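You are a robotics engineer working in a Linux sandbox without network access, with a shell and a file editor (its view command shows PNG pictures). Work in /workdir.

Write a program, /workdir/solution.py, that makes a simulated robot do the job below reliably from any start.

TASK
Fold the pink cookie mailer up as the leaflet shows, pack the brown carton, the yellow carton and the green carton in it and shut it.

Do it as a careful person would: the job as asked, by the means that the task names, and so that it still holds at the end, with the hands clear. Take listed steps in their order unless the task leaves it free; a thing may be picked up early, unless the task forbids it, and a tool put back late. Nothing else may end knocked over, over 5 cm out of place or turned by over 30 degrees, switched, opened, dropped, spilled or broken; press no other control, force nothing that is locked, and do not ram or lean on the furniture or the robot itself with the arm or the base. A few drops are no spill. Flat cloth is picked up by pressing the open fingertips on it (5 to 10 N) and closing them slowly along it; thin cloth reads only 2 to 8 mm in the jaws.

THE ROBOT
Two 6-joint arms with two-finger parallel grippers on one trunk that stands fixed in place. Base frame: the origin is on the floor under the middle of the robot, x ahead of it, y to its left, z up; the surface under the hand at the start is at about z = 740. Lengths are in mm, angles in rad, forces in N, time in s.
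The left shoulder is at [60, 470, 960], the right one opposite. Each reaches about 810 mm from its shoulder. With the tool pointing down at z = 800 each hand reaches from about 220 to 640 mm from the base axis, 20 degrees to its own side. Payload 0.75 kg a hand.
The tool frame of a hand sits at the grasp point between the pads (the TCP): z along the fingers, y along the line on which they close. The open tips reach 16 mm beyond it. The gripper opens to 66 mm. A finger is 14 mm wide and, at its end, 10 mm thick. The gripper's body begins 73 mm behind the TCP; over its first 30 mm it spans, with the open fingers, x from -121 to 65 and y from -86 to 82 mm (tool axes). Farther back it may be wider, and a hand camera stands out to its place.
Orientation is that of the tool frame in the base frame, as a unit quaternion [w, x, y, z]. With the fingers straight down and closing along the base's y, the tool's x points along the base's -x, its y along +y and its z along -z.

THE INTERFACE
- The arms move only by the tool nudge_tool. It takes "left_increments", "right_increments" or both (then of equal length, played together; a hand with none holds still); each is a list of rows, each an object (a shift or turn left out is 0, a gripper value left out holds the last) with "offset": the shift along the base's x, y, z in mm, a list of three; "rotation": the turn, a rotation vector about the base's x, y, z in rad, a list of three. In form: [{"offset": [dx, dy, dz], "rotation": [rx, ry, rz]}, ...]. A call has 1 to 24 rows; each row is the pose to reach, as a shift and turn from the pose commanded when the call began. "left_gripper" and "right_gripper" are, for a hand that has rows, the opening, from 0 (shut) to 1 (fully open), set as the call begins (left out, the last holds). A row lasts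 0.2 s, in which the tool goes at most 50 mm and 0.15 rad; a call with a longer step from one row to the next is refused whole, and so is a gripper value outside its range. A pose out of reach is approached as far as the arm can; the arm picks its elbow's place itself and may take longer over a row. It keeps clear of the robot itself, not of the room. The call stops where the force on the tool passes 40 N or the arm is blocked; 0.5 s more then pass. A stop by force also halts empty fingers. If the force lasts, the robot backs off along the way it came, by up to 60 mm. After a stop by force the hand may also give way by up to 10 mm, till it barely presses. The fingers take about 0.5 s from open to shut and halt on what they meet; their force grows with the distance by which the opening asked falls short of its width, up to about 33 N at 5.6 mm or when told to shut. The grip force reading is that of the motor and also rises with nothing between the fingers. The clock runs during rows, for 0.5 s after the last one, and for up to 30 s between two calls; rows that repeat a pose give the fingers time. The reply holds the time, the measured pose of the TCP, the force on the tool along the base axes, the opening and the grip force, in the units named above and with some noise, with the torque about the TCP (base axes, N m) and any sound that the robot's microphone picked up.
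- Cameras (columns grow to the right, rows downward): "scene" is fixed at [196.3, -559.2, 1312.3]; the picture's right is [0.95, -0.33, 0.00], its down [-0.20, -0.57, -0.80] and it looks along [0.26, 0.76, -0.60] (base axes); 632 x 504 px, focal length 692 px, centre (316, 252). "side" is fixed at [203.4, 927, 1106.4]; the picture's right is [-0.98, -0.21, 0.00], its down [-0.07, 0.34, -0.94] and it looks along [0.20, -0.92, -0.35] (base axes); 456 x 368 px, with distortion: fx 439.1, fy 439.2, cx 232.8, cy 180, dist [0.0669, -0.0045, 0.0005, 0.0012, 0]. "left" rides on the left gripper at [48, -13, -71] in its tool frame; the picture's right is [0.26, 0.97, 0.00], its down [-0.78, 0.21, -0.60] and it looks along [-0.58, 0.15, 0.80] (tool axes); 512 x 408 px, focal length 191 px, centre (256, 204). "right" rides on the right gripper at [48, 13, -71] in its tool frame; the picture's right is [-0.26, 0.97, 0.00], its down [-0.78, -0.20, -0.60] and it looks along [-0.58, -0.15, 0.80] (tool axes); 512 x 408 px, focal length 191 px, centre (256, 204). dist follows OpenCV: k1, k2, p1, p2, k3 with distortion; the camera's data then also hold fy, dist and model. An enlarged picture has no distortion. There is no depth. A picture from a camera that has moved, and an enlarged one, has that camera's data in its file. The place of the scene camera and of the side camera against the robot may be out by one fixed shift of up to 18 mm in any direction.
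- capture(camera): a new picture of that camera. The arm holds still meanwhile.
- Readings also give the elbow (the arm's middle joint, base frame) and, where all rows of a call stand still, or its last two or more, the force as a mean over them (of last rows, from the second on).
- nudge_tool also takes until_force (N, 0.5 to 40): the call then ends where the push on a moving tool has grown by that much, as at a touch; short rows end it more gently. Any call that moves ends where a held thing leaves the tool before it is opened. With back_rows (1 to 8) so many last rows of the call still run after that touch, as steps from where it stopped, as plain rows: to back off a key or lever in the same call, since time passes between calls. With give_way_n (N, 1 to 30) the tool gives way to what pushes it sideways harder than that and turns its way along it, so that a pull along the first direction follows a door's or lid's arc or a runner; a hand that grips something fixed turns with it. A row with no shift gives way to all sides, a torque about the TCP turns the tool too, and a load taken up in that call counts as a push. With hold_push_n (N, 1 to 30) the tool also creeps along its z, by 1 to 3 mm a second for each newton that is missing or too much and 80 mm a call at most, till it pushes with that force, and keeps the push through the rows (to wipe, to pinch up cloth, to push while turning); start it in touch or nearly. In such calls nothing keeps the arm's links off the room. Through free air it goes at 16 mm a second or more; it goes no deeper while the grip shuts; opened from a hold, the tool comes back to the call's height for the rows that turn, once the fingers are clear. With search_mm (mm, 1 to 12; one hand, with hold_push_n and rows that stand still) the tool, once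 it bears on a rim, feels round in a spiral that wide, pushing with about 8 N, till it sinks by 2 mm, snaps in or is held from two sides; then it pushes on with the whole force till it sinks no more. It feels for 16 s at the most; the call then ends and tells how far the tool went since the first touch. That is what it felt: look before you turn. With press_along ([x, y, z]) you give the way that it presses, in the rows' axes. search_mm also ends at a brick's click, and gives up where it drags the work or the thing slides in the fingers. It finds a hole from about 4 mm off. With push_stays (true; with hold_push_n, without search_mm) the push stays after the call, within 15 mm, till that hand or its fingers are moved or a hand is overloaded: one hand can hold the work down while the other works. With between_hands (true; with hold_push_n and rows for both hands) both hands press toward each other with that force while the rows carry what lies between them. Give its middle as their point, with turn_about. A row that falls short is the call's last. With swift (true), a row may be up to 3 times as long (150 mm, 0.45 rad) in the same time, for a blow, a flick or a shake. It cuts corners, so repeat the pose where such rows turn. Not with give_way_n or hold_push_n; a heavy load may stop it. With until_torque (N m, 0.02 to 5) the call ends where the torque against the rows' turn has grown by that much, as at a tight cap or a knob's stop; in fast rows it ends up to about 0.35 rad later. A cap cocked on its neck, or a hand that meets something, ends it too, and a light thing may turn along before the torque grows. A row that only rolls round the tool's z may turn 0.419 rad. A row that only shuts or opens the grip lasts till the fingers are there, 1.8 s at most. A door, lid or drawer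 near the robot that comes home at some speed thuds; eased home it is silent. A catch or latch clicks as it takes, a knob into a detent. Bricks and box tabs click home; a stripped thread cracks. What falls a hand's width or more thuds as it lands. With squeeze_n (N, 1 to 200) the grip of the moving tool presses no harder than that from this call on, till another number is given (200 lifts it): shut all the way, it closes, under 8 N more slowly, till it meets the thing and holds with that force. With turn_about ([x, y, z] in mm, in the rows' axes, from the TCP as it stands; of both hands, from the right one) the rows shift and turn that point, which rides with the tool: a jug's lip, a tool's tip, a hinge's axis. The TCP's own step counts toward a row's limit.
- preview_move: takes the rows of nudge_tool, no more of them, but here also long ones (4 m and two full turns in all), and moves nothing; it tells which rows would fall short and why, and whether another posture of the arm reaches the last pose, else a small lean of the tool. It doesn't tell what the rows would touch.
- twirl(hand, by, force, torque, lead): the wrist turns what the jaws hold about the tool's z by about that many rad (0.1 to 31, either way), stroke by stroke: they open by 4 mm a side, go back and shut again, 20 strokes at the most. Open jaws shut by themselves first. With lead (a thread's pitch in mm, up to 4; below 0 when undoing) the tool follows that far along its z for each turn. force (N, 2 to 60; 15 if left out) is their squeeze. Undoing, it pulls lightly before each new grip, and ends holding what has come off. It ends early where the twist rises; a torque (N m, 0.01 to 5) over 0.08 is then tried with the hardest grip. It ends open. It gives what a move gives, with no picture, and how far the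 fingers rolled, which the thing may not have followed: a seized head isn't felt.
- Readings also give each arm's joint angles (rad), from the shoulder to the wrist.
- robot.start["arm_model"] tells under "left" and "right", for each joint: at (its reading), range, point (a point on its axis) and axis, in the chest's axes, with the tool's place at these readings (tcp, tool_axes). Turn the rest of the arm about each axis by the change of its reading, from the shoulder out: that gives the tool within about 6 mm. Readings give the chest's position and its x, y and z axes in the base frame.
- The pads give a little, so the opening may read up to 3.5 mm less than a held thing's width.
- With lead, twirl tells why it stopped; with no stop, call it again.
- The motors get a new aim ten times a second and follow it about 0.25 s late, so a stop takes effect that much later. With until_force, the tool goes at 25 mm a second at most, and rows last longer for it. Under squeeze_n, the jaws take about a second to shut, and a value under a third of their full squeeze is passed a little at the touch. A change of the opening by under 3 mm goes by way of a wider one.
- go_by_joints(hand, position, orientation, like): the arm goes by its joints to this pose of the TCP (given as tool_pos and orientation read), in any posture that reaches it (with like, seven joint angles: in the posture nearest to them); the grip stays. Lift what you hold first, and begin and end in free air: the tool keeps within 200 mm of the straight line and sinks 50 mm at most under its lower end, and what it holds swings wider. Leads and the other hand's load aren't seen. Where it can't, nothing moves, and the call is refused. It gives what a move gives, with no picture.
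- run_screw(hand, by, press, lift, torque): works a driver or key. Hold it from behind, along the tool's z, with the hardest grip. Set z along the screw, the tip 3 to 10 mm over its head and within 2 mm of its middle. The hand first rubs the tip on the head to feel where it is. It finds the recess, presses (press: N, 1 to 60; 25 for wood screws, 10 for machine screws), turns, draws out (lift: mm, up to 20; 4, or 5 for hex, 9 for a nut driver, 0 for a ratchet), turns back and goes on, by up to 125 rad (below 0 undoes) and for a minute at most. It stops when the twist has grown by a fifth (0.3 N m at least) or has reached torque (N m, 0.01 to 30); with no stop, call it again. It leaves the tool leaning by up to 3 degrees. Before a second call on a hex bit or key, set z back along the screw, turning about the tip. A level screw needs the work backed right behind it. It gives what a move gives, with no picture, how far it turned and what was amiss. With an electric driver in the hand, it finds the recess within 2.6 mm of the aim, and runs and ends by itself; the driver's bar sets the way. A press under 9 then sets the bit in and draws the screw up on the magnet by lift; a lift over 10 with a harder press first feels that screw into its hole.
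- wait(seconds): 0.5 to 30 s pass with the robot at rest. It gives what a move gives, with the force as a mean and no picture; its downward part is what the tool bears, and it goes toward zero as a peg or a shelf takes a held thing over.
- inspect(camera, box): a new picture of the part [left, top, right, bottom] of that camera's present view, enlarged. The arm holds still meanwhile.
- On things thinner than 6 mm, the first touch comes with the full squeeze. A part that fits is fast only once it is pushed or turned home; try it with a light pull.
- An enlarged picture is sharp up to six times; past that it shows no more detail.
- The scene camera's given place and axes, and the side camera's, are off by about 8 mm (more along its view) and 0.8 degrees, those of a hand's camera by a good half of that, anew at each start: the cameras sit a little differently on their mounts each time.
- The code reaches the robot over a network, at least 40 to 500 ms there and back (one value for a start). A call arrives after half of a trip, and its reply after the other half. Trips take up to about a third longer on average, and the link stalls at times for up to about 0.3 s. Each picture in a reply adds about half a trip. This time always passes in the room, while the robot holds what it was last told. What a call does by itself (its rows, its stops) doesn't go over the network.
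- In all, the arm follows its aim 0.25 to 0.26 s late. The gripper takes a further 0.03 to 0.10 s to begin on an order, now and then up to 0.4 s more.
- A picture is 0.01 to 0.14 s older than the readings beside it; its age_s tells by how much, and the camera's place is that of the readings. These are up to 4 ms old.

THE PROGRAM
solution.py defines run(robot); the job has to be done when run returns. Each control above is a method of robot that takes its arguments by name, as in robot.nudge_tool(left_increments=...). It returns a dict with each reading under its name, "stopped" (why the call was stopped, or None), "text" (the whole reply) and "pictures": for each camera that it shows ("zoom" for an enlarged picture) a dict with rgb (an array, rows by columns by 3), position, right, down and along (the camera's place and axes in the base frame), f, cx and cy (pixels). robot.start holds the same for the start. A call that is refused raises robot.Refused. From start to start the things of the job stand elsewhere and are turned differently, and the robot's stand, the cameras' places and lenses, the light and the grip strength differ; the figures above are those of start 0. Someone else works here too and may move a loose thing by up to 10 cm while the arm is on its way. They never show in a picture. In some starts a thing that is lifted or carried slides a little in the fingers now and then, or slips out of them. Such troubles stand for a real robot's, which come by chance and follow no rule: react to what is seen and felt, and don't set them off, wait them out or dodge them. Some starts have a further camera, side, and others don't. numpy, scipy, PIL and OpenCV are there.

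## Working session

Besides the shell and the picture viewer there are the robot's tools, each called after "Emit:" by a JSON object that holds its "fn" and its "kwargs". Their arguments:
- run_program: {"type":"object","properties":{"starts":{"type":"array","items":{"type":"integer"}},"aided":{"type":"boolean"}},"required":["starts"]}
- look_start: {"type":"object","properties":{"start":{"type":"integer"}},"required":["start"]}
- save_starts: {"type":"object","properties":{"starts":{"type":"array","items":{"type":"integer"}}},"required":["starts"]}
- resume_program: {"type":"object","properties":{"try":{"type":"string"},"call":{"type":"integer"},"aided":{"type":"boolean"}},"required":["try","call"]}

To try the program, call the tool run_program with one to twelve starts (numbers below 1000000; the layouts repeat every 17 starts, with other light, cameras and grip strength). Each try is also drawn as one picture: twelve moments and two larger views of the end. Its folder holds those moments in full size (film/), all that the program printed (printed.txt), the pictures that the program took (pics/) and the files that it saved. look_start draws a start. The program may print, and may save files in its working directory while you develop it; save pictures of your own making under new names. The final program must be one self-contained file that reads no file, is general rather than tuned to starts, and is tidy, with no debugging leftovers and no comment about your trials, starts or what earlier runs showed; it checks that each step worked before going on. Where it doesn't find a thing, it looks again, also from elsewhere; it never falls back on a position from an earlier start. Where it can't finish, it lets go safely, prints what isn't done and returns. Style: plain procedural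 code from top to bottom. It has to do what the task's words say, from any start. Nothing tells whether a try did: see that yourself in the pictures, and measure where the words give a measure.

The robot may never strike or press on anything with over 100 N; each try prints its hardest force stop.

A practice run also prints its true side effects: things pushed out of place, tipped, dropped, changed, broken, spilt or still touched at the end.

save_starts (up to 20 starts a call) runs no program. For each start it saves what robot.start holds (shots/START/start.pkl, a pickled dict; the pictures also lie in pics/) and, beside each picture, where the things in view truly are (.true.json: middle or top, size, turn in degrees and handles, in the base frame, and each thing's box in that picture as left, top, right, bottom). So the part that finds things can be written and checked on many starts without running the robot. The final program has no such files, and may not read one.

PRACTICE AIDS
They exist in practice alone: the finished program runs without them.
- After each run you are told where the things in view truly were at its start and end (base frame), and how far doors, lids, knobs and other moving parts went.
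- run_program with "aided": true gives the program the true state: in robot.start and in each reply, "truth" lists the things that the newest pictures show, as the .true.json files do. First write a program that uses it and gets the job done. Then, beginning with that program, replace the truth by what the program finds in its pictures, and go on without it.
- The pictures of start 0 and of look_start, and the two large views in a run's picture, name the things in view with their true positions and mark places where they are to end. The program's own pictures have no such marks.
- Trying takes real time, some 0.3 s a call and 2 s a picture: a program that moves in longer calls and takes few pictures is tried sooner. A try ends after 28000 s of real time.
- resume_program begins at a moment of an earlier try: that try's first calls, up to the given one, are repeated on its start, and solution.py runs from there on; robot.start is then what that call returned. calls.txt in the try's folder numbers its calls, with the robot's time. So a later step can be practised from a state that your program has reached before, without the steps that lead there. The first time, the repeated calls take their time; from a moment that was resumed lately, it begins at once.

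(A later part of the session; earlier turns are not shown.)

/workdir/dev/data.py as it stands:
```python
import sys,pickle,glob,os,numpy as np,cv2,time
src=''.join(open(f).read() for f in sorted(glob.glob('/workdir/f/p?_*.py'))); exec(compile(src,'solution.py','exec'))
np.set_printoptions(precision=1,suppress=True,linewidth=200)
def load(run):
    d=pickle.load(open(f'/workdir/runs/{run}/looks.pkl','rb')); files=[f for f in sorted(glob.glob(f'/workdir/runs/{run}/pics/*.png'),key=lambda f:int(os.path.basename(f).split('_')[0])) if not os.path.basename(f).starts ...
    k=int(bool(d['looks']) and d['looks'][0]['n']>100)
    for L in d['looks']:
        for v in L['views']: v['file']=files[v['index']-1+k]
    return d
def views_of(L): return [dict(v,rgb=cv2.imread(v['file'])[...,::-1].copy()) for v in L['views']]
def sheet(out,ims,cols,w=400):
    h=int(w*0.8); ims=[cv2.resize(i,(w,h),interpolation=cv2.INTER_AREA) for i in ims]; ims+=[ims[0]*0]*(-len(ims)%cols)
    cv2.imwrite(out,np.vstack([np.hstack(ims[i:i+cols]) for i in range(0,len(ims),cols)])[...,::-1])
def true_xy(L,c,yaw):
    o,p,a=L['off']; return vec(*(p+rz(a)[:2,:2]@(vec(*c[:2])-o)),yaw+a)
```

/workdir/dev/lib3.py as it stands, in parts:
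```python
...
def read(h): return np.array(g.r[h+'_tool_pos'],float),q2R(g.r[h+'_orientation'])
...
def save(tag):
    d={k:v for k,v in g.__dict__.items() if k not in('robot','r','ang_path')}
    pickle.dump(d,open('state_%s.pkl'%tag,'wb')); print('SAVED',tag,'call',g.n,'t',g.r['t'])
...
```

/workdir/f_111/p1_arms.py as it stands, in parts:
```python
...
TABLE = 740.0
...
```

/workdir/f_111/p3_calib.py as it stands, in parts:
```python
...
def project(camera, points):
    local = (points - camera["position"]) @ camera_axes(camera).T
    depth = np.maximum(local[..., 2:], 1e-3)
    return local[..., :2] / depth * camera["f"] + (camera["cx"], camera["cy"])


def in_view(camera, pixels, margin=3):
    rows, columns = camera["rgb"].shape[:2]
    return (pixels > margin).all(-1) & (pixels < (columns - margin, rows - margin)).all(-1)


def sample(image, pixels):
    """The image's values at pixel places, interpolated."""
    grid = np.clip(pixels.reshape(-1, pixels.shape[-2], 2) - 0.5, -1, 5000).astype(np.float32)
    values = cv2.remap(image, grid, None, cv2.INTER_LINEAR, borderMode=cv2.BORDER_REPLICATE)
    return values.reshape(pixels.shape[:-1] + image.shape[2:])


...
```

```bash
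cd /workdir; cat > dev/cast.py <<'E'
exec(open('/workdir/dev/data.py').read())
import json
ims=[]
for s in sorted(map(int,os.listdir('/workdir/shots'))):
    st=pickle.load(open(f'/workdir/shots/{s}/start.pkl','rb')); o=f'{s:3d}'
    for n in('scene','side','left','right'):
        c=st['pictures'].get(n)
        if c is None: o+=' '*36; continue
        c={k:(np.array(v) if isinstance(v,list) else v) for k,v in c.items()}
        g=np.array([(x,y,TABLE) for x in range(230,540,8) for y in range(-380,450,8)],float); p=project(c,g); p=p[in_view(c,p)]
        if len(p)<50: o+=' '*36; continue
        v=sample(cv2.blur(c['rgb'].astype(np.float32),(3,3)),p); v=v[v.mean(1)>0.5*np.percentile(v.mean(1),80)]
        k=(v[:,0]+v[:,2]-2*v[:,1])/(v.sum(1)+150); t=np.median(v[(k<np.percentile(k,45))&(k>np.percentile(k,10))],0); hi=np.median(v[k>np.percentile(k,90)],0)
        f=lambda v:(v[0]+v[2]-2*v[1])/(v.sum()+150)
        o+=' |%3d %3d %3d %5.2f  %3d %3d %3d %.2f'%(*t,f(t),*hi,f(hi))
    print(o)
E
python3 dev/cast.py
```

```text
  0 |149 156 158 -0.01  179 135 145 0.09 |132 137 139 -0.01  165 124 134 0.09 |179 174 169 -0.00  225 160 164 0.10 |150 156 159 -0.00  201 152 164 0.09
  1 |166 166 163 -0.00  212 153 160 0.10 |148 149 145 -0.01  186 136 141 0.09 |150 150 145 -0.01  201 145 149 0.09 |147 147 143 -0.01  190 137 142 0.09
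  2 |133 137 135 -0.01  170 125 132 0.09 |135 139 137 -0.01  172 128 134 0.09 |134 141 142 -0.01  168 127 136 0.09 |143 147 146 -0.01  187 139 147 0.09
  3 |173 178 177 -0.01  213 160 168 0.09 |180 178 175 -0.00  225 163 169 0.10 |200 185 177  0.01  226 157 157 0.10 |232 228 224 -0.00  253 185 190 0.09
  4 |159 170 171 -0.01  201 156 166 0.08 |177 177 173 -0.01  222 162 166 0.09 |176 180 178 -0.01  212 159 165 0.09 |160 161 157 -0.01  222 164 169 0.09
  5 |135 130 118 -0.01  174 119 114 0.09 |121 118 108 -0.01  158 111 108 0.08 |122 108  91 -0.00  164 105  95 0.09 |137 130 120 -0.01  169 115 112 0.09
  6 |180 178 175 -0.00  226 162 168 0.10 |176 173 167 -0.00  219 164 169 0.09 |165 167 167 -0.00  210 154 163 0.10 |175 174 172 -0.00  211 153 160 0.10
  7 |148 144 133 -0.01  198 138 135 0.09 |126 126 120 -0.01  166 118 121 0.09 |148 115  91  0.02  192 109  97 0.13 |139 135 127 -0.01  197 139 138 0.09
  8 |163 158 145 -0.01  217 152 147 0.09 |151 152 138 -0.02  193 141 136 0.07 |165 165 154 -0.02  211 153 151 0.08 |155 158 150 -0.02  191 142 142 0.08
  9 |149 150 148 -0.01  196 145 153 0.09 |143 136 127 -0.00  186 133 138 0.09 |171 168 160 -0.01  221 163 173 0.09 |179 178 174 -0.00  237 172 177 0.10
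 10 |147 150 156  0.01  199 148 163 0.10 |159 161 166  0.01  214 158 174 0.10 |161 158 159  0.00  218 157 167 0.10 |159 157 159  0.01  208 149 160 0.11
 11 |159 161 163 -0.00  207 152 162 0.10 |173 173 181  0.01  222 161 179 0.11 |157 161 162 -0.00  207 154 163 0.09 |176 179 182  0.00  217 161 172 0.10
 12 |144 136 122 -0.01  203 139 133 0.09 |154 150 138 -0.01  207 147 145 0.09 |165 161 151 -0.01  235 170 169 0.09 |144 141 130 -0.01  195 139 138 0.09
 13 |155 154 153 -0.00  200 145 154 0.10 |160 163 164 -0.00  210 156 166 0.09 |164 171 174 -0.01  201 153 164 0.09 |159 160 160 -0.00  194 142 149 0.09
 14 |136 129 119 -0.00  184 125 124 0.10 |139 131 124 -0.00  190 131 131 0.10 |132 124 117  0.00  189 129 129 0.10 |160 152 147  0.01  209 144 148 0.11
 15 |151 150 154  0.01  182 130 142 0.10 |169 163 163  0.01  204 142 150 0.11 |131 124 120  0.01  172 116 120 0.11 |135 134 134  0.00  195 141 151 0.10
 16 |168 166 167  0.00  235 169 178 0.10 |148 148 155  0.01  204 148 163 0.11 |193 169 179  0.05  227 169 185 0.10 |175 172 177  0.01  229 164 177 0.11
 17 |164 166 168 -0.00  199 147 157 0.09 |164 164 158 -0.01  209 153 156 0.09 |169 167 169  0.01  223 164 175 0.10 |150 157 161 -0.00  211 162 176 0.09
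 18 |199 201 190 -0.02  228 169 167 0.08 |182 176 162 -0.01  224 158 154 0.09 |210 199 183 -0.01  247 172 166 0.09 |198 193 178 -0.01  248 178 173 0.09
 19 |151 153 152 -0.01  204 150 158 0.09 |135 137 137 -0.00  174 128 137 0.09 |145 151 152 -0.01  196 149 159 0.09 |127 127 126 -0.00  177 129 137 0.09
 20 |166 167 168  0.00  221 164 174 0.09 |153 155 158  0.00  218 163 175 0.10 |176 175 174  0.00  233 170 179 0.10 |176 178 181  0.00  240 181 195 0.10
 23 |137 141 142 -0.01  174 129 138 0.09 |171 171 169 -0.00  227 165 172 0.10 |146 146 143 -0.00  192 139 144 0.09 |155 151 145 -0.00  200 141 144 0.10
 24 |176 174 165 -0.01  205 147 147 0.09 |147 147 142 -0.01  180 132 135 0.09 |193 184 175  0.00  233 166 167 0.09 |172 170 161 -0.01  210 150 151 0.09
 27 |180 173 169  0.01  224 158 163 0.10 |179 174 170  0.00  219 160 166 0.09 |168 165 165  0.00  210 151 160 0.10 |174 175 177  0.00  217 161 172 0.09
 28 |179 170 156 -0.01  220 153 149 0.09 |198 189 175 -0.01  233 164 160 0.09 |189 181 167 -0.01  222 156 152 0.09 |183 178 165 -0.01  232 168 165 0.08
 30 |154 151 147 -0.00  207 148 153 0.10 |184 179 171 -0.00  250 179 180 0.09 |164 164 163 -0.00  214 156 165 0.10 |141 144 141 -0.01  184 137 143 0.09
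 31 |166 171 165 -0.02  209 157 160 0.08 |194 189 178 -0.01  232 166 165 0.09 |181 177 168 -0.01  218 156 156 0.09 |193 182 167 -0.01  247 172 166 0.09
 32 |214 162 138  0.04  249 138 124 0.15 |175 167 162  0.01  229 160 165 0.11 |162 163 159 -0.01  207 152 158 0.09 |168 167 169  0.00  223 163 175 0.10
 33 |149 157 156 -0.01  201 154 162 0.08 |153 150 145 -0.00  186 133 138 0.09 |159 151 146  0.00  214 154 157 0.09 |141 143 140 -0.01  193 142 147 0.09
100 |176 167 165  0.01  222 156 163 0.11 |171 168 165 -0.00  212 153 159 0.09 |175 171 168  0.00  220 158 163 0.10 |171 168 167  0.00  221 160 168 0.10
101 |128 128 125 -0.00  172 123 128 0.09 |142 140 136 -0.00  193 139 143 0.09 |149 152 154 -0.00  202 150 160 0.09 |149 156 157 -0.01  198 151 161 0.09
102 |156 152 146 -0.01  210 150 151 0.09 |155 152 146 -0.01  209 150 154 0.09 |147 141 137  0.00  190 132 136 0.10 |138 137 131 -0.01  194 139 142 0.09
103 |172 140 123  0.03  226 133 126 0.13 |136 132 129  0.00  177 124 129 0.10 |165 164 163 -0.00  218 158 165 0.09 |118 119 117 -0.01  164 119 124 0.09
104 |149 168 177 -0.02  203 167 186 0.08 |174 187 195 -0.01  229 180 199 0.09 |195 198 199 -0.00  247 183 194 0.10 |169 179 183 -0.01  231 178 192 0.09
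105 |150 150 149 -0.00  203 148 156 0.10 |149 148 149  0.00  201 146 155 0.10 |169 158 154  0.01  226 163 167 0.09 |152 146 139 -0.00  196 137 139 0.10
106 |217 213 211  0.00  247 180 186 0.10 |167 177 183 -0.01  215 167 182 0.09 |163 162 162  0.00  208 151 160 0.10 |182 183 186  0.00  237 176 189 0.10
107 |160 162 161 -0.01  212 156 164 0.09 |142 144 141 -0.01  188 138 143 0.09 |181 177 174  0.00  245 174 181 0.10 |157 156 152 -0.01  210 152 156 0.09
108 |162 163 163 -0.00  193 141 150 0.09 |193 197 201 -0.00  224 169 180 0.09 |230 226 227  0.01  248 179 188 0.10 |191 189 186 -0.00  249 185 192 0.09
109 |175 173 165 -0.01  221 160 161 0.09 |177 167 154 -0.01  229 158 154 0.10 |159 164 159 -0.01  202 151 157 0.09 |158 158 150 -0.01  216 157 158 0.09
110 |136 135 132 -0.00  180 128 134 0.10 |155 150 146  0.00  205 144 149 0.10 |159 151 145  0.00  208 143 146 0.10 |145 144 145  0.00  202 145 156 0.10
111 |163 160 156 -0.00  213 152 157 0.10 |172 172 166 -0.01  225 166 173 0.09 |156 151 139 -0.01  204 144 145 0.10 |149 152 150 -0.01  203 150 156 0.09
112 |179 173 157 -0.01  218 153 147 0.09 |180 170 153 -0.01  224 157 151 0.09 |180 173 158 -0.01  231 161 155 0.09 |162 157 146 -0.01  212 150 147 0.09
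113 |143 150 154 -0.01  185 140 152 0.09 |135 135 133 -0.01  171 124 130 0.09 |160 165 162 -0.01  216 162 169 0.09 |158 166 165 -0.01  209 159 168 0.09
114 |177 171 160 -0.01  226 160 158 0.09 |190 177 166  0.00  241 170 171 0.10 |176 165 153 -0.00  235 162 158 0.10 |180 173 163 -0.00  235 169 168 0.09
115 |141 137 131 -0.01  194 137 140 0.10 |150 145 137 -0.00  208 148 150 0.09 |159 159 156 -0.01  227 166 173 0.09 |154 147 141  0.00  200 139 141 0.10
116 |129 130 123 -0.02  161 116 116 0.08 |131 130 121 -0.02  160 113 111 0.08 |146 146 138 -0.01  184 132 132 0.09 |138 140 131 -0.02  184 135 135 0.08
117 |153 143 131 -0.00  205 139 134 0.10 |185 176 170  0.00  232 163 165 0.10 |182 172 161 -0.00  232 161 159 0.10 |167 165 159 -0.01  229 166 169 0.09
118 |122 125 122 -0.01  158 115 119 0.09 |129 131 125 -0.01  167 119 121 0.09 |142 143 136 -0.01  174 125 126 0.09 |128 131 129 -0.01  158 115 121 0.09
119 |149 143 137  0.00  197 138 142 0.10 |181 175 169 -0.00  226 159 162 0.10 |180 173 166 -0.00  219 154 156 0.10 |185 180 173 -0.00  232 166 169 0.10
```

```bash
cd /workdir; cat > dev/clicks.py <<'E'
import glob,re,sys
for r in sorted(glob.glob('/workdir/runs/'+sys.argv[1])):
    try: t=open(r+'/trace.txt').read()
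    except: continue
    for sec in t.split('==== ')[1:]:
        if not sec.startswith('shut_side'): continue
        L=sec.split('\n'); h=L[0].split()[1][0]
        st=[l for l in L if l.startswith('      front')]; tr=[l for l in L if l.startswith('      TRUE')]
        g=lambda k,s:(re.search(rf'\b{k}=(-?\d+)',s) or [0,'?'])[1]
        cl=[l for l in L if 'click_side:' in l.split('<')[0] or 'press_side:' in l.split('<')[0]]
        k=[i for i,l in enumerate(cl) if 'heard' in l]
        def tip(l): return [float(x) for x in re.search(rf'{h} tip\[(.*?)\]',l)[1].split()]
        def w(l): return re.search(r' w([\d.]+)',l)[1]
        pr=[l for l in cl if 'press_side' in l]
        sq=[l for l in cl if 'click_side' in l and float(w(l))<12]
        rb=[re.search(r'r tip\[(.*?)\]',l)[1].split()[0] for l in L if 'right_back_wall' in l.split('<')[0] and 'r tip' in l]
        tf=[l.split('true')[1] for l in L if l.startswith('      true')]
        print(r.split('/')[-1][:11].replace('_start','.'),h,'f%s b%s fe%s be%s'%tuple(g(x,st[0]) for x in('front','back',h+'fe',h+'be')),'click@',[sq.index(cl[i]) if cl[i] in sq else 'P' for i in k],'n',len(sq),'w',w(sq[0]),w(sq[3]),w(sq[5]),w(sq[7]),'v%.0f'%tip(sq[1])[1],'z%.0f-%.0f'%(tip(sq[1])[2],tip(sq[7])[2]),'top%.0f'%tip(pr[2])[2],'rb',','.join(rb[1:]),'du%.0f'%(float(tf[-1].strip(' []').split()[0])-float(tf[0].strip(' []').split()[0])))
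E
python3 dev/clicks.py '11[012]_*' | grep " l f"; python3 dev/clicks.py '11[012]_*' | grep " r f" | cut -c1-90
```

```text
111.17 l f85 b72 fe82 be83 click@ [6] n 8 w 8.8 8.8 8.9 9.5 v90 z22-18 top62 rb 47.8,50.4,52.6,54.7 du-3
111.18 l f85 b74 fe89 be84 click@ [6] n 8 w 8.4 9.0 9.0 9.5 v91 z20-14 top63 rb 47.4,50.7,54.6 du-4
111.19 l f86 b72 fe86 be84 click@ [5] n 8 w 8.8 9.1 9.2 9.6 v90 z19-12 top62 rb 48.5,51.2,54.6 du2
111.20 l f84 b73 fe87 be83 click@ [4] n 8 w 8.8 9.0 9.2 9.7 v88 z23-15 top63 rb 49.7,50.8,52.9,54.8 du1
111.23 l f87 b74 fe86 be83 click@ [6] n 8 w 8.6 8.9 9.3 9.5 v92 z25-21 top63 rb 51.7,49.9,51.2,54.3 du1
111.24 l f85 b71 fe86 be81 click@ [6] n 8 w 8.5 9.2 9.4 9.6 v90 z19-13 top61 rb 49.3,51.9,54.2 du-1
111.27 l f83 b75 fe91 be85 click@ [6] n 8 w 8.7 9.1 9.1 9.8 v90 z18-14 top62 rb 47.6,51.,53.,54.7 du-1
111.28 l f84 b73 fe93 be82 click@ [5] n 8 w 8.7 8.8 9.5 9.8 v90 z20-11 top60 rb 48.2,51.9,53.6 du-6
112.21 l f85 b73 fe88 be84 click@ [5] n 8 w 8.9 8.7 9.0 9.8 v91 z20-14 top62 rb 48.,51.,54.4 du-2
112.22 l f85 b70 fe86 be81 click@ [] n 16 w 8.5 8.8 9.1 9.1 v89 z24-21 top66 rb 45.9,52.3,53.9 du-9
112.22 l f81 b79 fe85 be79 click@ [] n 16 w 8.2 8.7 9.2 9.3 v90 z22-15 top63 rb 46.9,51.8,54.6 du-3
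111.17 r f90 b84 fe85 be84 click@ [8] n 9 w 2.5 9.1 9.7 10.1 v-90 z32-23 top62 rb  du3
111.18 r f89 b86 fe86 be81 click@ [8] n 10 w 2.5 8.7 8.9 8.9 v-85 z18-19 top60 rb  du4
111.19 r f90 b90 fe90 be84 click@ [8] n 9 w 2.8 8.8 9.5 10.2 v-92 z30-22 top63 rb  du5
111.20 r f90 b88 fe85 be82 click@ [8] n 9 w 2.7 9.1 9.4 9.7 v-91 z31-23 top60 rb  du6
111.23 r f90 b85 fe86 be81 click@ [8] n 9 w 2.7 8.9 9.3 9.3 v-90 z29-22 top64 rb  du4
111.24 r f90 b86 fe85 be77 click@ [6] n 9 w 2.6 9.0 9.2 9.3 v-92 z23-18 top61 rb  du3
111.27 r f90 b86 fe90 be81 click@ [4] n 8 w 8.6 9.0 9.4 9.6 v-93 z21-13 top62 rb  du1
111.28 r f90 b85 fe95 be85 click@ [4] n 8 w 8.8 8.8 9.5 9.5 v-94 z22-12 top63 rb  du-1
112.21 r f90 b85 fe88 be84 click@ [4] n 8 w 8.3 8.7 8.9 9.6 v-94 z20-8 top63 rb  du0Traceback (most recent call last):
  File "/workdir/dev/clicks.py", line 18, in <module>
    print(r.split('/')[-1][:11].replace('_start','.'),h,'f%s b%s fe%s be%s'%tuple(g(x,st[0]) for x in('front','back',h+'fe',h+'be')),'click@',[sq.index(cl[i]) if cl[i] in sq else 'P' for i in k],'n',len(sq),'w',w(sq[0]),w(sq[3]),w(sq[5]),w(sq[7]),'v%.0f'%tip(sq[1])[1],'z%.0f-%.0f'%(tip(sq[1])[2],tip(sq[7])[2]),'top%.0f'%tip(pr[2])[2],'rb',','.join(rb[1:]),'du%.0f'%(float(tf[-1].strip(' []').split()[0])-float(tf[0].strip(' []').split()[0])))
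                                                                            ~~~~~^^^^^^^^^^^^^^^^^^^^^^^^^^^^^^^^^^^^^^^^^^^^^^^^^^^
  File "/workdir/dev/clicks.py", line 18, in <genexpr>
    print(r.split('/')[-1][:11].replace('_start','.'),h,'f%s b%s fe%s be%s'%tuple(g(x,st[0]) for x in('front','back',h+'fe',h+'be')),'click@',[sq.index(cl[i]) if cl[i] in sq else 'P' for i in k],'n',len(sq),'w',w(sq[0]),w(sq[3]),w(sq[5]),w(sq[7]),'v%.0f'%tip(sq[1])[1],'z%.0f-%.0f'%(tip(sq[1])[2],tip(sq[7])[2]),'top%.0f'%tip(pr[2])[2],'rb',','.join(rb[1:]),'du%.0f'%(float(tf[-1].strip(' []').split()[0])-float(tf[0].strip(' []').split()[0])))
                                                                                      ~~^^^
IndexError: list index out of range
Traceback (most recent call last):
  File "/workdir/dev/clicks.py", line 18, in <module>
    print(r.split('/')[-1][:11].replace('_start','.'),h,'f%s b%s fe%s be%s'%tuple(g(x,st[0]) for x in('front','back',h+'fe',h+'be')),'click@',[sq.index(cl[i]) if cl[i] in sq else 'P' for i in k],'n',len(sq),'w',w(sq[0]),w(sq[3]),w(sq[5]),w(sq[7]),'v%.0f'%tip(sq[1])[1],'z%.0f-%.0f'%(tip(sq[1])[2],tip(sq[7])[2]),'top%.0f'%tip(pr[2])[2],'rb',','.join(rb[1:]),'du%.0f'%(float(tf[-1].strip(' []').split()[0])-float(tf[0].strip(' []').split()[0])))
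                                                                            ~~~~~^^^^^^^^^^^^^^^^^^^^^^^^^^^^^^^^^^^^^^^^^^^^^^^^^^^
  File "/workdir/dev/clicks.py", line 18, in <genexpr>
    print(r.split('/')[-1][:11].replace('_start','.'),h,'f%s b%s fe%s be%s'%tuple(g(x,st[0]) for x in('front','back',h+'fe',h+'be')),'click@',[sq.index(cl[i]) if cl[i] in sq else 'P' for i in k],'n',len(sq),'w',w(sq[0]),w(sq[3]),w(sq[5]),w(sq[7]),'v%.0f'%tip(sq[1])[1],'z%.0f-%.0f'%(tip(sq[1])[2],tip(sq[7])[2]),'top%.0f'%tip(pr[2])[2],'rb',','.join(rb[1:]),'du%.0f'%(float(tf[-1].strip(' []').split()[0])-float(tf[0].strip(' []').split()[0])))
                                                                                      ~~^^^
IndexError: list index out of range
```

```bash
cd /workdir; sed -i 's/        def tip(l)/        if not st or len(cl)<12: continue\n        def tip(l)/' dev/clicks.py; python3 dev/clicks.py '11[02]_*' | grep " l f"; python3 dev/clicks.py '11[02]_*' | grep " r f" | cut -c1-90; ls runs/112_start22/pics | grep png | tail -22 | tr '\n' ' '; ls runs/112_start22/film
```

```text
112.21 l f85 b73 fe88 be84 click@ [5] n 8 w 8.9 8.7 9.0 9.8 v91 z20-14 top62 rb 48.,51.,54.4 du-2
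112.22 l f85 b70 fe86 be81 click@ [] n 16 w 8.5 8.8 9.1 9.1 v89 z24-21 top66 rb 45.9,52.3,53.9 du-9
112.22 l f81 b79 fe85 be79 click@ [] n 16 w 8.2 8.7 9.2 9.3 v90 z22-15 top63 rb 46.9,51.8,54.6 du-3
112.21 r f90 b85 fe88 be84 click@ [4] n 8 w 8.3 8.7 8.9 9.6 v-94 z20-8 top63 rb  du0
338_zoom.png 339_zoom.png 340_zoom.png 341_zoom.png 344_zoom.png 345_zoom.png 351_zoom.png 352_zoom.png 353_zoom.png 403_zoom.png 404_zoom.png 405_zoom.png 406_zoom.png 409_zoom.png 410_zoom.png 416_zoom.png 417_zoom.png 418_zoom.png 462_zoom.png 463_zoom.png 464_zoom.png 465_zoom.png 00_0s.png
01_21s.png
02_50s.png
03_112s.png
04_141s.png
05_190s.png
06_252s.png
07_324s.png
08_401s.png
09_537s.png
10_661s.png
11_792s.pngTraceback (most recent call last):
  File "/workdir/dev/clicks.py", line 19, in <module>
    print(r.split('/')[-1][:11].replace('_start','.'),h,'f%s b%s fe%s be%s'%tuple(g(x,st[0]) for x in('front','back',h+'fe',h+'be')),'click@',[sq.index(cl[i]) if cl[i] in sq else 'P' for i in k],'n',len(sq),'w',w(sq[0]),w(sq[3]),w(sq[5]),w(sq[7]),'v%.0f'%tip(sq[1])[1],'z%.0f-%.0f'%(tip(sq[1])[2],tip(sq[7])[2]),'top%.0f'%tip(pr[2])[2],'rb',','.join(rb[1:]),'du%.0f'%(float(tf[-1].strip(' []').split()[0])-float(tf[0].strip(' []').split()[0])))
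                                                                                                                                                                                                                                                ~~^^^
IndexError: list index out of range
Traceback (most recent call last):
  File "/workdir/dev/clicks.py", line 19, in <module>
    print(r.split('/')[-1][:11].replace('_start','.'),h,'f%s b%s fe%s be%s'%tuple(g(x,st[0]) for x in('front','back',h+'fe',h+'be')),'click@',[sq.index(cl[i]) if cl[i] in sq else 'P' for i in k],'n',len(sq),'w',w(sq[0]),w(sq[3]),w(sq[5]),w(sq[7]),'v%.0f'%tip(sq[1])[1],'z%.0f-%.0f'%(tip(sq[1])[2],tip(sq[7])[2]),'top%.0f'%tip(pr[2])[2],'rb',','.join(rb[1:]),'du%.0f'%(float(tf[-1].strip(' []').split()[0])-float(tf[0].strip(' []').split()[0])))
                                                                                                                                                                                                                                                ~~^^^
IndexError: list index out of range
```

```bash
cd /workdir; sed -i 's/        print(r.split/        if len(sq)<8 or len(pr)<3 or len(tf)<2: print(r[-11:],h,"odd",len(sq),[i for i in k]); continue\n        print(r.split/' dev/clicks.py; python3 dev/clicks.py '112_*' | sort -k2,2 -s; python3 - <<'E'
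from PIL import Image
d='/workdir/runs/112_start22/'
fs=[d+'film/10_661s.png']+[d+f'pics/{n}_zoom.png' for n in (403,404,405,406,462)]
W=Image.new('RGB',(1650,880))
for k,f in enumerate(fs): W.paste(Image.open(f).convert('RGB').resize((550,440)),((k%3)*550,(k//3)*440))
W.save('/workdir/v/s.png')
E
```

```text
112.21 l f85 b73 fe88 be84 click@ [5] n 8 w 8.9 8.7 9.0 9.8 v91 z20-14 top62 rb 48.,51.,54.4 du-2
112.22 l f85 b70 fe86 be81 click@ [] n 16 w 8.5 8.8 9.1 9.1 v89 z24-21 top66 rb 45.9,52.3,53.9 du-9
112.22 l f81 b79 fe85 be79 click@ [] n 16 w 8.2 8.7 9.2 9.3 v90 z22-15 top63 rb 46.9,51.8,54.6 du-3
112_start25 l odd 7 [6]
112.26 l f84 b73 fe92 be86 click@ [4] n 8 w 8.5 8.8 9.1 9.6 v92 z28-20 top63 rb 46.3,52.7,54.3 du-1
112.30 l f84 b72 fe86 be82 click@ [5] n 8 w 8.5 8.8 9.0 9.7 v91 z25-19 top64 rb 51.1,51.8,52.2,54.4 du5
112.31 l f85 b75 fe88 be86 click@ [5] n 8 w 8.6 9.0 9.6 9.9 v92 z24-18 top63 rb 47.4,50.8,54.3 du-2
112.33 l f87 b75 fe84 be80 click@ [5] n 8 w 9.6 9.0 9.5 9.3 v92 z26-20 top64 rb 49.8,50.8,53.7 du-3
112.21 r f90 b85 fe88 be84 click@ [4] n 8 w 8.3 8.7 8.9 9.6 v-94 z20-8 top63 rb  du0
112.25 r f90 b88 fe88 be82 click@ [4] n 8 w 9.4 9.2 9.4 9.3 v-93 z19-10 top61 rb  du2
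112.26 r f90 b89 fe90 be79 click@ [16] n 19 w 2.5 9.1 9.1 9.1 v-87 z25-20 top61 rb  du1
112.30 r f90 b88 fe82 be81 click@ [8] n 9 w 2.3 8.9 9.3 10.0 v-91 z31-21 top62 rb  du3
112.31 r f90 b87 fe85 be82 click@ [4] n 8 w 8.8 9.3 9.8 9.8 v-92 z21-10 top62 rb  du1
112.33 r f90 b89 fe87 be84 click@ [4] n 8 w 8.9 8.9 9.5 9.6 v-93 z21-12 top61 rb  du0
```

View /workdir/v/s.png

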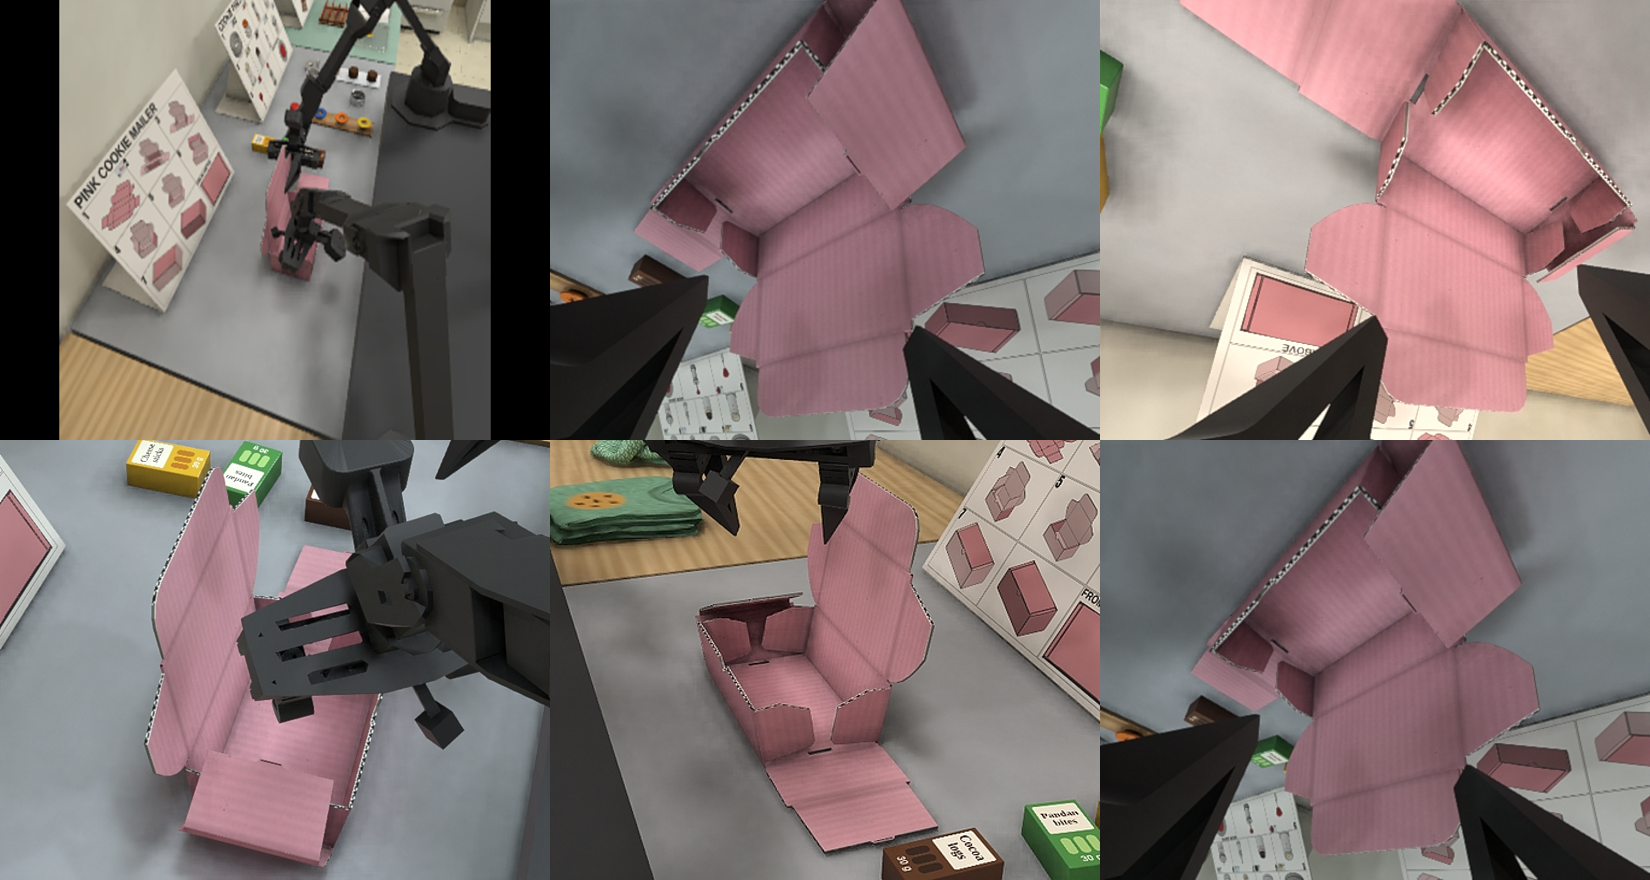

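```bash
cd /workdir; for s in 22 26 30 31; do echo == $s; grep -B4 "passed its limit" runs/112_start$s/trace.txt | cut -c1-200; done; echo; for r in runs/11[12]_*; do echo -n "${r:5}: "; sed -n '/==== raise_front/,/==== crease_front/p' $r/trace.txt | grep -E "TRUE|====|passed its" | sed -E 's/.*TRUE.*front=([0-9]+).*/\1/; s/.*TRUE.*/0/; s/==== (.).*/\1/; s/.*passed.*/STOP/' | tr '\n' ' '; echo; done
```

```text
== 22
127 t267 scoop_front:1497<raise_front_and_back:1541 r tip[-85.3 -35.5  12.4] err[-0.8  0.  -0.8] F[-4.3 -3.6  1.4] w66.1 
128 t268 scoop_front:1498<raise_front_and_back:1541 r tip[-83.6 -35.2   9.2] err[-0.1  0.3 -0. ] F[-5.1 -3.5  2.2] w66.1 
129 t270 scoop_front:1501<raise_front_and_back:1541 r tip[-82.6 -35.6   7.3] err[ 0.9 -0.1  0.1] F[0.  0.3 9.5] w66.1 
130 t272 scoop_front:1502<raise_front_and_back:1541 l tip[  7.7 -16.6   6.5] err[-4.7  3.9 -3.7] F[10.5 -4.4 12. ] w0.0 r tip[-79.  -36.1   5.5] err[-2.4 -0.6 -1.8] F[-5.9  1.4 26. ] w66.1 
131 t276 scoop_front:1507<raise_front_and_back:1541 l tip[  9.4 -16.3   8.7] err[-3.   4.2 -1.5] F[0.1 0.5 0.6] w0.0 r tip[-59.4 -34.8  44.9] err[-15.2   5.8 -13.3] F[2.7 1.6 0.6] w66.1 stopped in row
== 26
258 t520 scoop_front:1496<raise_front_and_back:1541 r tip[-88.4 -36.7  76.1] err[ 0.2 -1.2 -0.1] F[-5.3 -3.  -0.1] w65.9 
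259 t523 scoop_front:1497<raise_front_and_back:1541 r tip[-84.7 -36.1  13.8] err[-0.2 -0.7  0.5] F[-3.9 -3.1  1.8] w65.9 
260 t524 scoop_front:1498<raise_front_and_back:1541 r tip[-82.7 -36.1  10. ] err[ 0.8 -0.7  0.8] F[-4.5 -2.4  2.9] w65.9 
261 t525 scoop_front:1501<raise_front_and_back:1541 r tip[-82.3 -36.6   6.1] err[ 1.1 -1.2 -1.1] F[2.3 0.1 9.8] w65.8 
262 t528 scoop_front:1502<raise_front_and_back:1541 l tip[  6.5 -16.    9. ] err[-7.1  1.6 -1.2] F[-0.2  0.5  1.3] w0.0 r tip[-71.4 -42.9   5.8] err[ 4.9 -7.3 -1.4] F[-0.9 -1.3 -0.2] w65.9 stopped in 
== 30
142 t275 scoop_front:1497<raise_front_and_back:1541 r tip[-84.9 -36.5  11.9] err[-0.4 -1.1 -1.4] F[-3.5 -2.3  2.3] w65.8 
143 t276 scoop_front:1498<raise_front_and_back:1541 r tip[-83.3 -35.5   7.7] err[ 0.2 -0.  -1.5] F[-4.  -2.3  2.8] w65.8 
144 t278 scoop_front:1501<raise_front_and_back:1541 r tip[-83.3 -36.5   4.6] err[ 0.2 -1.  -2.6] F[4.  3.9 6. ] w65.8 
145 t280 scoop_front:1502<raise_front_and_back:1541 l tip[  7.7 -17.1   7.8] err[-4.8  2.  -2.3] F[ 9.  -2.1 13.4] w0.1 r tip[-79.7 -35.3   5. ] err[-3.2  0.1 -2.2] F[-5.9  6.7 21.5] w65.8 
146 t283 scoop_front:1507<raise_front_and_back:1541 l tip[  7.7 -15.8   9.1] err[-4.7  3.2 -1.1] F[-0.5  3.2  5.6] w0.1 r tip[-69.1 -36.4  33.3] err[-24.9   4.2 -24.9] F[3.2 0.6 0.4] w65.8 stopped in 
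== 31
146 t381 scoop_front:1498<raise_front_and_back:1541 r tip[-83.9 -35.8   7.6] err[-0.4 -0.3 -1.6] F[-5.  -4.   2.2] w65.8 
147 t384 settle:383<scoop_front:1499 r tip[-84.6 -35.9   9.5] err[-1.1 -0.4  0.3] F[-5.4 -3.   2.6] w65.8 
148 t385 scoop_front:1501<raise_front_and_back:1541 r tip[-85.  -36.3   6.1] err[-1.4 -0.8 -1.1] F[0.4 0.2 7.7] w65.7 
149 t388 scoop_front:1502<raise_front_and_back:1541 l tip[  9.5 -16.7   7. ] err[-3.3  1.9 -3.1] F[ 9.9 -4.1 12. ] w0.0 r tip[-79.2 -37.7   5.9] err[-2.6 -2.2 -1.3] F[-5.   3.6 22.9] w65.8 
150 t392 scoop_front:1507<raise_front_and_back:1541 l tip[  8.9 -16.7   9.7] err[-3.8  1.9 -0.5] F[-0.3  0.4 -0.1] w0.0 r tip[-70.4 -36.9  30.2] err[-26.2   3.8 -28. ] F[2.6 2.2 0.2] w65.8 stopped in 

111_start17: r 0 5 51 108 38 c 
111_start18: r 0 12 49 109 37 c 
111_start19: r 0 9 53 108 37 c 
111_start20: r 0 7 54 108 36 c 
111_start23: r 0 19 49 108 36 c 
111_start24: r 0 19 49 107 38 c 
111_start27: r 0 8 51 108 37 c 
111_start28: r 0 0 0 0 0 r 0 0 0 0 0 r 0 9 49 108 37 c 
112_start21: r 0 8 48 109 40 c 
112_start22: r 0 STOP 12 s 12 r 12 51 108 37 c 
112_start25: r 0 54 107 35 c 
112_start26: r 0 0 0 0 0 0 r 0 0 0 STOP 0 s 0 r 0 3 51 108 38 c 
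112_start30: r 0 STOP 10 r 10 52 108 34 c 
112_start31: r 0 STOP 4 r 4 52 107 37 c 
112_start32: 
112_start33: r 0 8 51 107 35 c 
```

```bash
cd /workdir; diff f_111/p5_fold.py f/p5_fold.py; diff runs/111_start17/solution.py runs/112_start22/solution.py | grep -c .; diff <(sed -n '/^def scoop_front/,/^def crease_front/p' runs/111_start17/solution.py) <(sed -n '/^def scoop_front/,/^def crease_front/p' runs/112_start22/solution.py); for s in 22 26 30 31; do grep "passed its limit" runs/112_start$s/trace.txt | cut -c170-330; done; grep -h -E "scoop_front:15(02|07|09|10)" runs/112_start{21,25,33}/trace.txt | cut -c1-200; grep -n "^13[01]\|^ *13[01]" runs/112_start22/calls.txt | cut -c1-300
```

```text
138c138
< def scoop_front():
---
> def scoop_front(firmer):
155c155,156
<         move_held(hand, [pad(edge, 1, 3, -6), pad(edge + 1, 1, 8, -8), pad(edge + 1, 1, 8, -20)], 4)
---
>         move_held(hand, [pad(edge, 1, 3, -6), pad(edge + 1, 1, 8 + 2 * firmer, -8),
>                          pad(edge + 1, 1, 8 + firmer, -20)], 4)
158,159c159,160
<     under = max(under - 2, 0)
<     move_held(hand, [pad(-51.4 - 56.4 * cos(a), 57.4 * sin(a) - under, np.interp(a, (0, 30, 65), (8, 6.5, 4)),
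---
>     under, push = max(under - 2, 0), 8 + firmer * (start < 4)
>     move_held(hand, [pad(-51.4 - 56.4 * cos(a), 57.4 * sin(a) - under, np.interp(a, (0, 30, 65), (push, 6.5, 4)),
190c191
<     for _ in range(3):
---
>     for firmer in (0, 2, 4, 2):
193c194
<         scoop_front()
---
>         scoop_front(firmer)
267
1c1
< def scoop_front():
---
> def scoop_front(firmer):
18c18,19
<         move_held(hand, [pad(edge, 1, 3, -6), pad(edge + 1, 1, 8, -8), pad(edge + 1, 1, 8, -20)], 4)
---
>         move_held(hand, [pad(edge, 1, 3, -6), pad(edge + 1, 1, 8 + 2 * firmer, -8),
>                          pad(edge + 1, 1, 8 + firmer, -20)], 4)
21,22c22,23
<     under = max(under - 2, 0)
<     move_held(hand, [pad(-51.4 - 56.4 * cos(a), 57.4 * sin(a) - under, np.interp(a, (0, 30, 65), (8, 6.5, 4)),
---
>     under, push = max(under - 2, 0), 8 + firmer * (start < 4)
>     move_held(hand, [pad(-51.4 - 56.4 * cos(a), 57.4 * sin(a) - under, np.interp(a, (0, 30, 65), (push, 6.5, 4)),
53c54
<     for _ in range(3):
---
>     for firmer in (0, 2, 4, 2):
56c57
<         scoop_front()
---
>         scoop_front(firmer)
7 1.6 0.6] w66.1 stopped in row 16 (left hand): the force on the tool passed its limit at 40 N (the readings are from after the stop); the commanded pose is now 
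.9 -1.3 -0.2] w65.9 stopped in row 8 (left hand): the force on the tool passed its limit at 40 N (the readings are from after the stop); the commanded pose is no
[3.2 0.6 0.4] w65.8 stopped in row 13 (left hand): the force on the tool passed its limit at 40 N (the readings are from after the stop); the commanded pose is n
[2.6 2.2 0.2] w65.8 stopped in row 12 (left hand): the force on the tool passed its limit at 40 N (the readings are from after the stop); the commanded pose is n
150 t359 scoop_front:1502<raise_front_and_back:1541 l tip[ 10.3 -16.4   7.3] err[-2.9  2.7 -2.9] F[ 9.  -1.4 12.9] w0.0 r tip[-76.9 -38.4   4.8] err[-0.3 -2.9 -2.4] F[-3.3  4.8 18.2] w65.9 
151 t364 scoop_front:1507<raise_front_and_back:1541 l tip[ 11.1 -16.4   7.4] err[-2.1  2.6 -2.8] F[ 0.4  5.6 14.6] w0.0 r tip[-38.9 -47.1  55.7] err[ 5.  -6.6 -2.5] F[-5.4 -3.9  0.1] w65.8 
152 t366 scoop_front:1509<raise_front_and_back:1541 l tip[ 10.3 -17.5   7.6] err[-2.9  1.6 -2.5] F[ 5.4 -2.7 12.2] w0.0 r tip[ -1.3 -57.1  39.1] err[ 9.3 -9.6 -2. ] F[-7.3 -3.   0.4] w65.8 
153 t370 scoop_front:1510<raise_front_and_back:1541 l tip[  9.9 -17.5   8.1] err[-3.3  1.5 -2.1] F[-3.4 -1.5  7.1] w0.0 r tip[-77.5 -34.6 105.3] err[-0.7  0.9 -0.9] F[-1.2 -0.3 -2.6] w65.8 
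162 t391 scoop_front:1507<raise_front_and_back:1541 l tip[ 11.9 -16.3   7.7] err[-1.   2.6 -2.4] F[ 1.6 -0.   9.5] w0.0 r tip[-45.7 -39.7  49.7] err[-1.6  0.9 -1.6] F[-10.   -1.5   2. ] w65.9 
163 t393 scoop_front:1509<raise_front_and_back:1541 l tip[ 11.7 -17.    7.4] err[-1.3  1.8 -2.7] F[ 6.2 -3.4 10.4] w0.0 r tip[ -8.4 -49.2  42. ] err[ 2.3 -1.8  0.8] F[-11.7  -2.4   5.2] w65.9 
164 t397 scoop_front:1510<raise_front_and_back:1541 l tip[ 12.6 -17.7   8.6] err[-0.4  1.2 -1.6] F[-1.4  1.   5.4] w0.0 r tip[-76.5 -34.4 105.8] err[ 0.3  1.1 -0.4] F[-0.2 -0.3 -3.2] w65.8 
169 t402 scoop_front:1502<raise_front_and_back:1541 l tip[ 11.4 -15.3   7.2] err[-2.1  3.5 -3. ] F[ 8.2 -3.7 15. ] w0.0 r tip[-79.4 -36.7   4.1] err[-3. -1. -3.] F[-6.4  1.9 18.1] w66.0 
170 t406 scoop_front:1507<raise_front_and_back:1541 l tip[ 12.2 -16.4   7.7] err[-1.3  2.4 -2.5] F[ 2.6 -0.8  9.4] w0.0 r tip[-46.7 -39.8  55.8] err[-2.9  0.9 -2.3] F[-11.9  -3.5   2.2] w66.0 
171 t409 scoop_front:1509<raise_front_and_back:1541 l tip[ 12.6 -16.3   7.5] err[-1.   2.5 -2.7] F[ 7.4 -0.1 11.6] w0.0 r tip[ -7.6 -48.9  43.5] err[ 2.8 -1.3  2.3] F[-11.5  -2.    5.2] w66.0 
172 t412 scoop_front:1510<raise_front_and_back:1541 l tip[ 12.7 -16.5   7.6] err[-0.8  2.3 -2.6] F[-1.6  1.5  6.9] w0.0 r tip[-78.9 -34.3 105.4] err[-2.3  1.4 -0.7] F[-1.  -1.2 -2.8] w66.0 
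176 t405 scoop_front:1502<raise_front_and_back:1541 l tip[  8.4 -16.4   7.4] err[-3.7  3.6 -2.9] F[ 6.7  0.3 15.3] w0.2 r tip[-78.2 -37.8   2.3] err[-1.7 -2.2 -4.8] F[-5.9  2.1 22.7] w66.0 
177 t409 scoop_front:1507<raise_front_and_back:1541 l tip[  9.6 -16.6   7.6] err[-2.6  3.4 -2.7] F[ 0.9  3.1 12.2] w0.2 r tip[-36.9 -47.6  54.8] err[ 6.7 -6.8 -3.3] F[-5.8 -4.1  1.2] w65.9 
178 t412 scoop_front:1509<raise_front_and_back:1541 l tip[  9.4 -16.9   8.1] err[-2.9  3.1 -2.2] F[ 5.6  0.4 14.6] w0.2 r tip[ -1.5 -57.5  38.1] err[ 8.8 -9.8 -2.9] F[-6.1 -2.7  1.4] w65.9 
179 t415 scoop_front:1510<raise_front_and_back:1541 l tip[ 10.2 -18.4   9. ] err[-2.1  1.6 -1.4] F[-1.5  0.   7. ] w0.2 r tip[-76.4 -35.2 103.9] err[ 0.2  0.5 -2.1] F[ 0.6 -0.1 -2.2] w65.9 
189 t434 scoop_front:1507<raise_front_and_back:1541 l tip[  8.3 -18.6   7.7] err[-1.9  3.  -2.6] F[ 3.2  1.7 12. ] w0.2 r tip[-47.7 -38.1  51.3] err[-4.   2.6 -0.4] F[-11.2  -2.    2.5] w66.0 
190 t436 scoop_front:1509<raise_front_and_back:1541 l tip[  7.9 -18.9   7.6] err[-2.3  2.8 -2.8] F[ 7.5 -3.2 12.2] w0.2 r tip[-11.  -48.4  43.5] err[-0.6 -0.8  2.4] F[-10.9  -1.8   4.4] w66.0 
191 t440 scoop_front:1510<raise_front_and_back:1541 l tip[  8.6 -20.    8.8] err[-1.7  1.7 -1.5] F[-0.3 -0.2  5.8] w0.2 r tip[-79.2 -35.4 106.8] err[-2.6  0.3  0.7] F[-1.8  0.5 -3.2] w65.8 
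130:130 271.8 s nudge_tool
131:131 275.8 s nudge_tool
```

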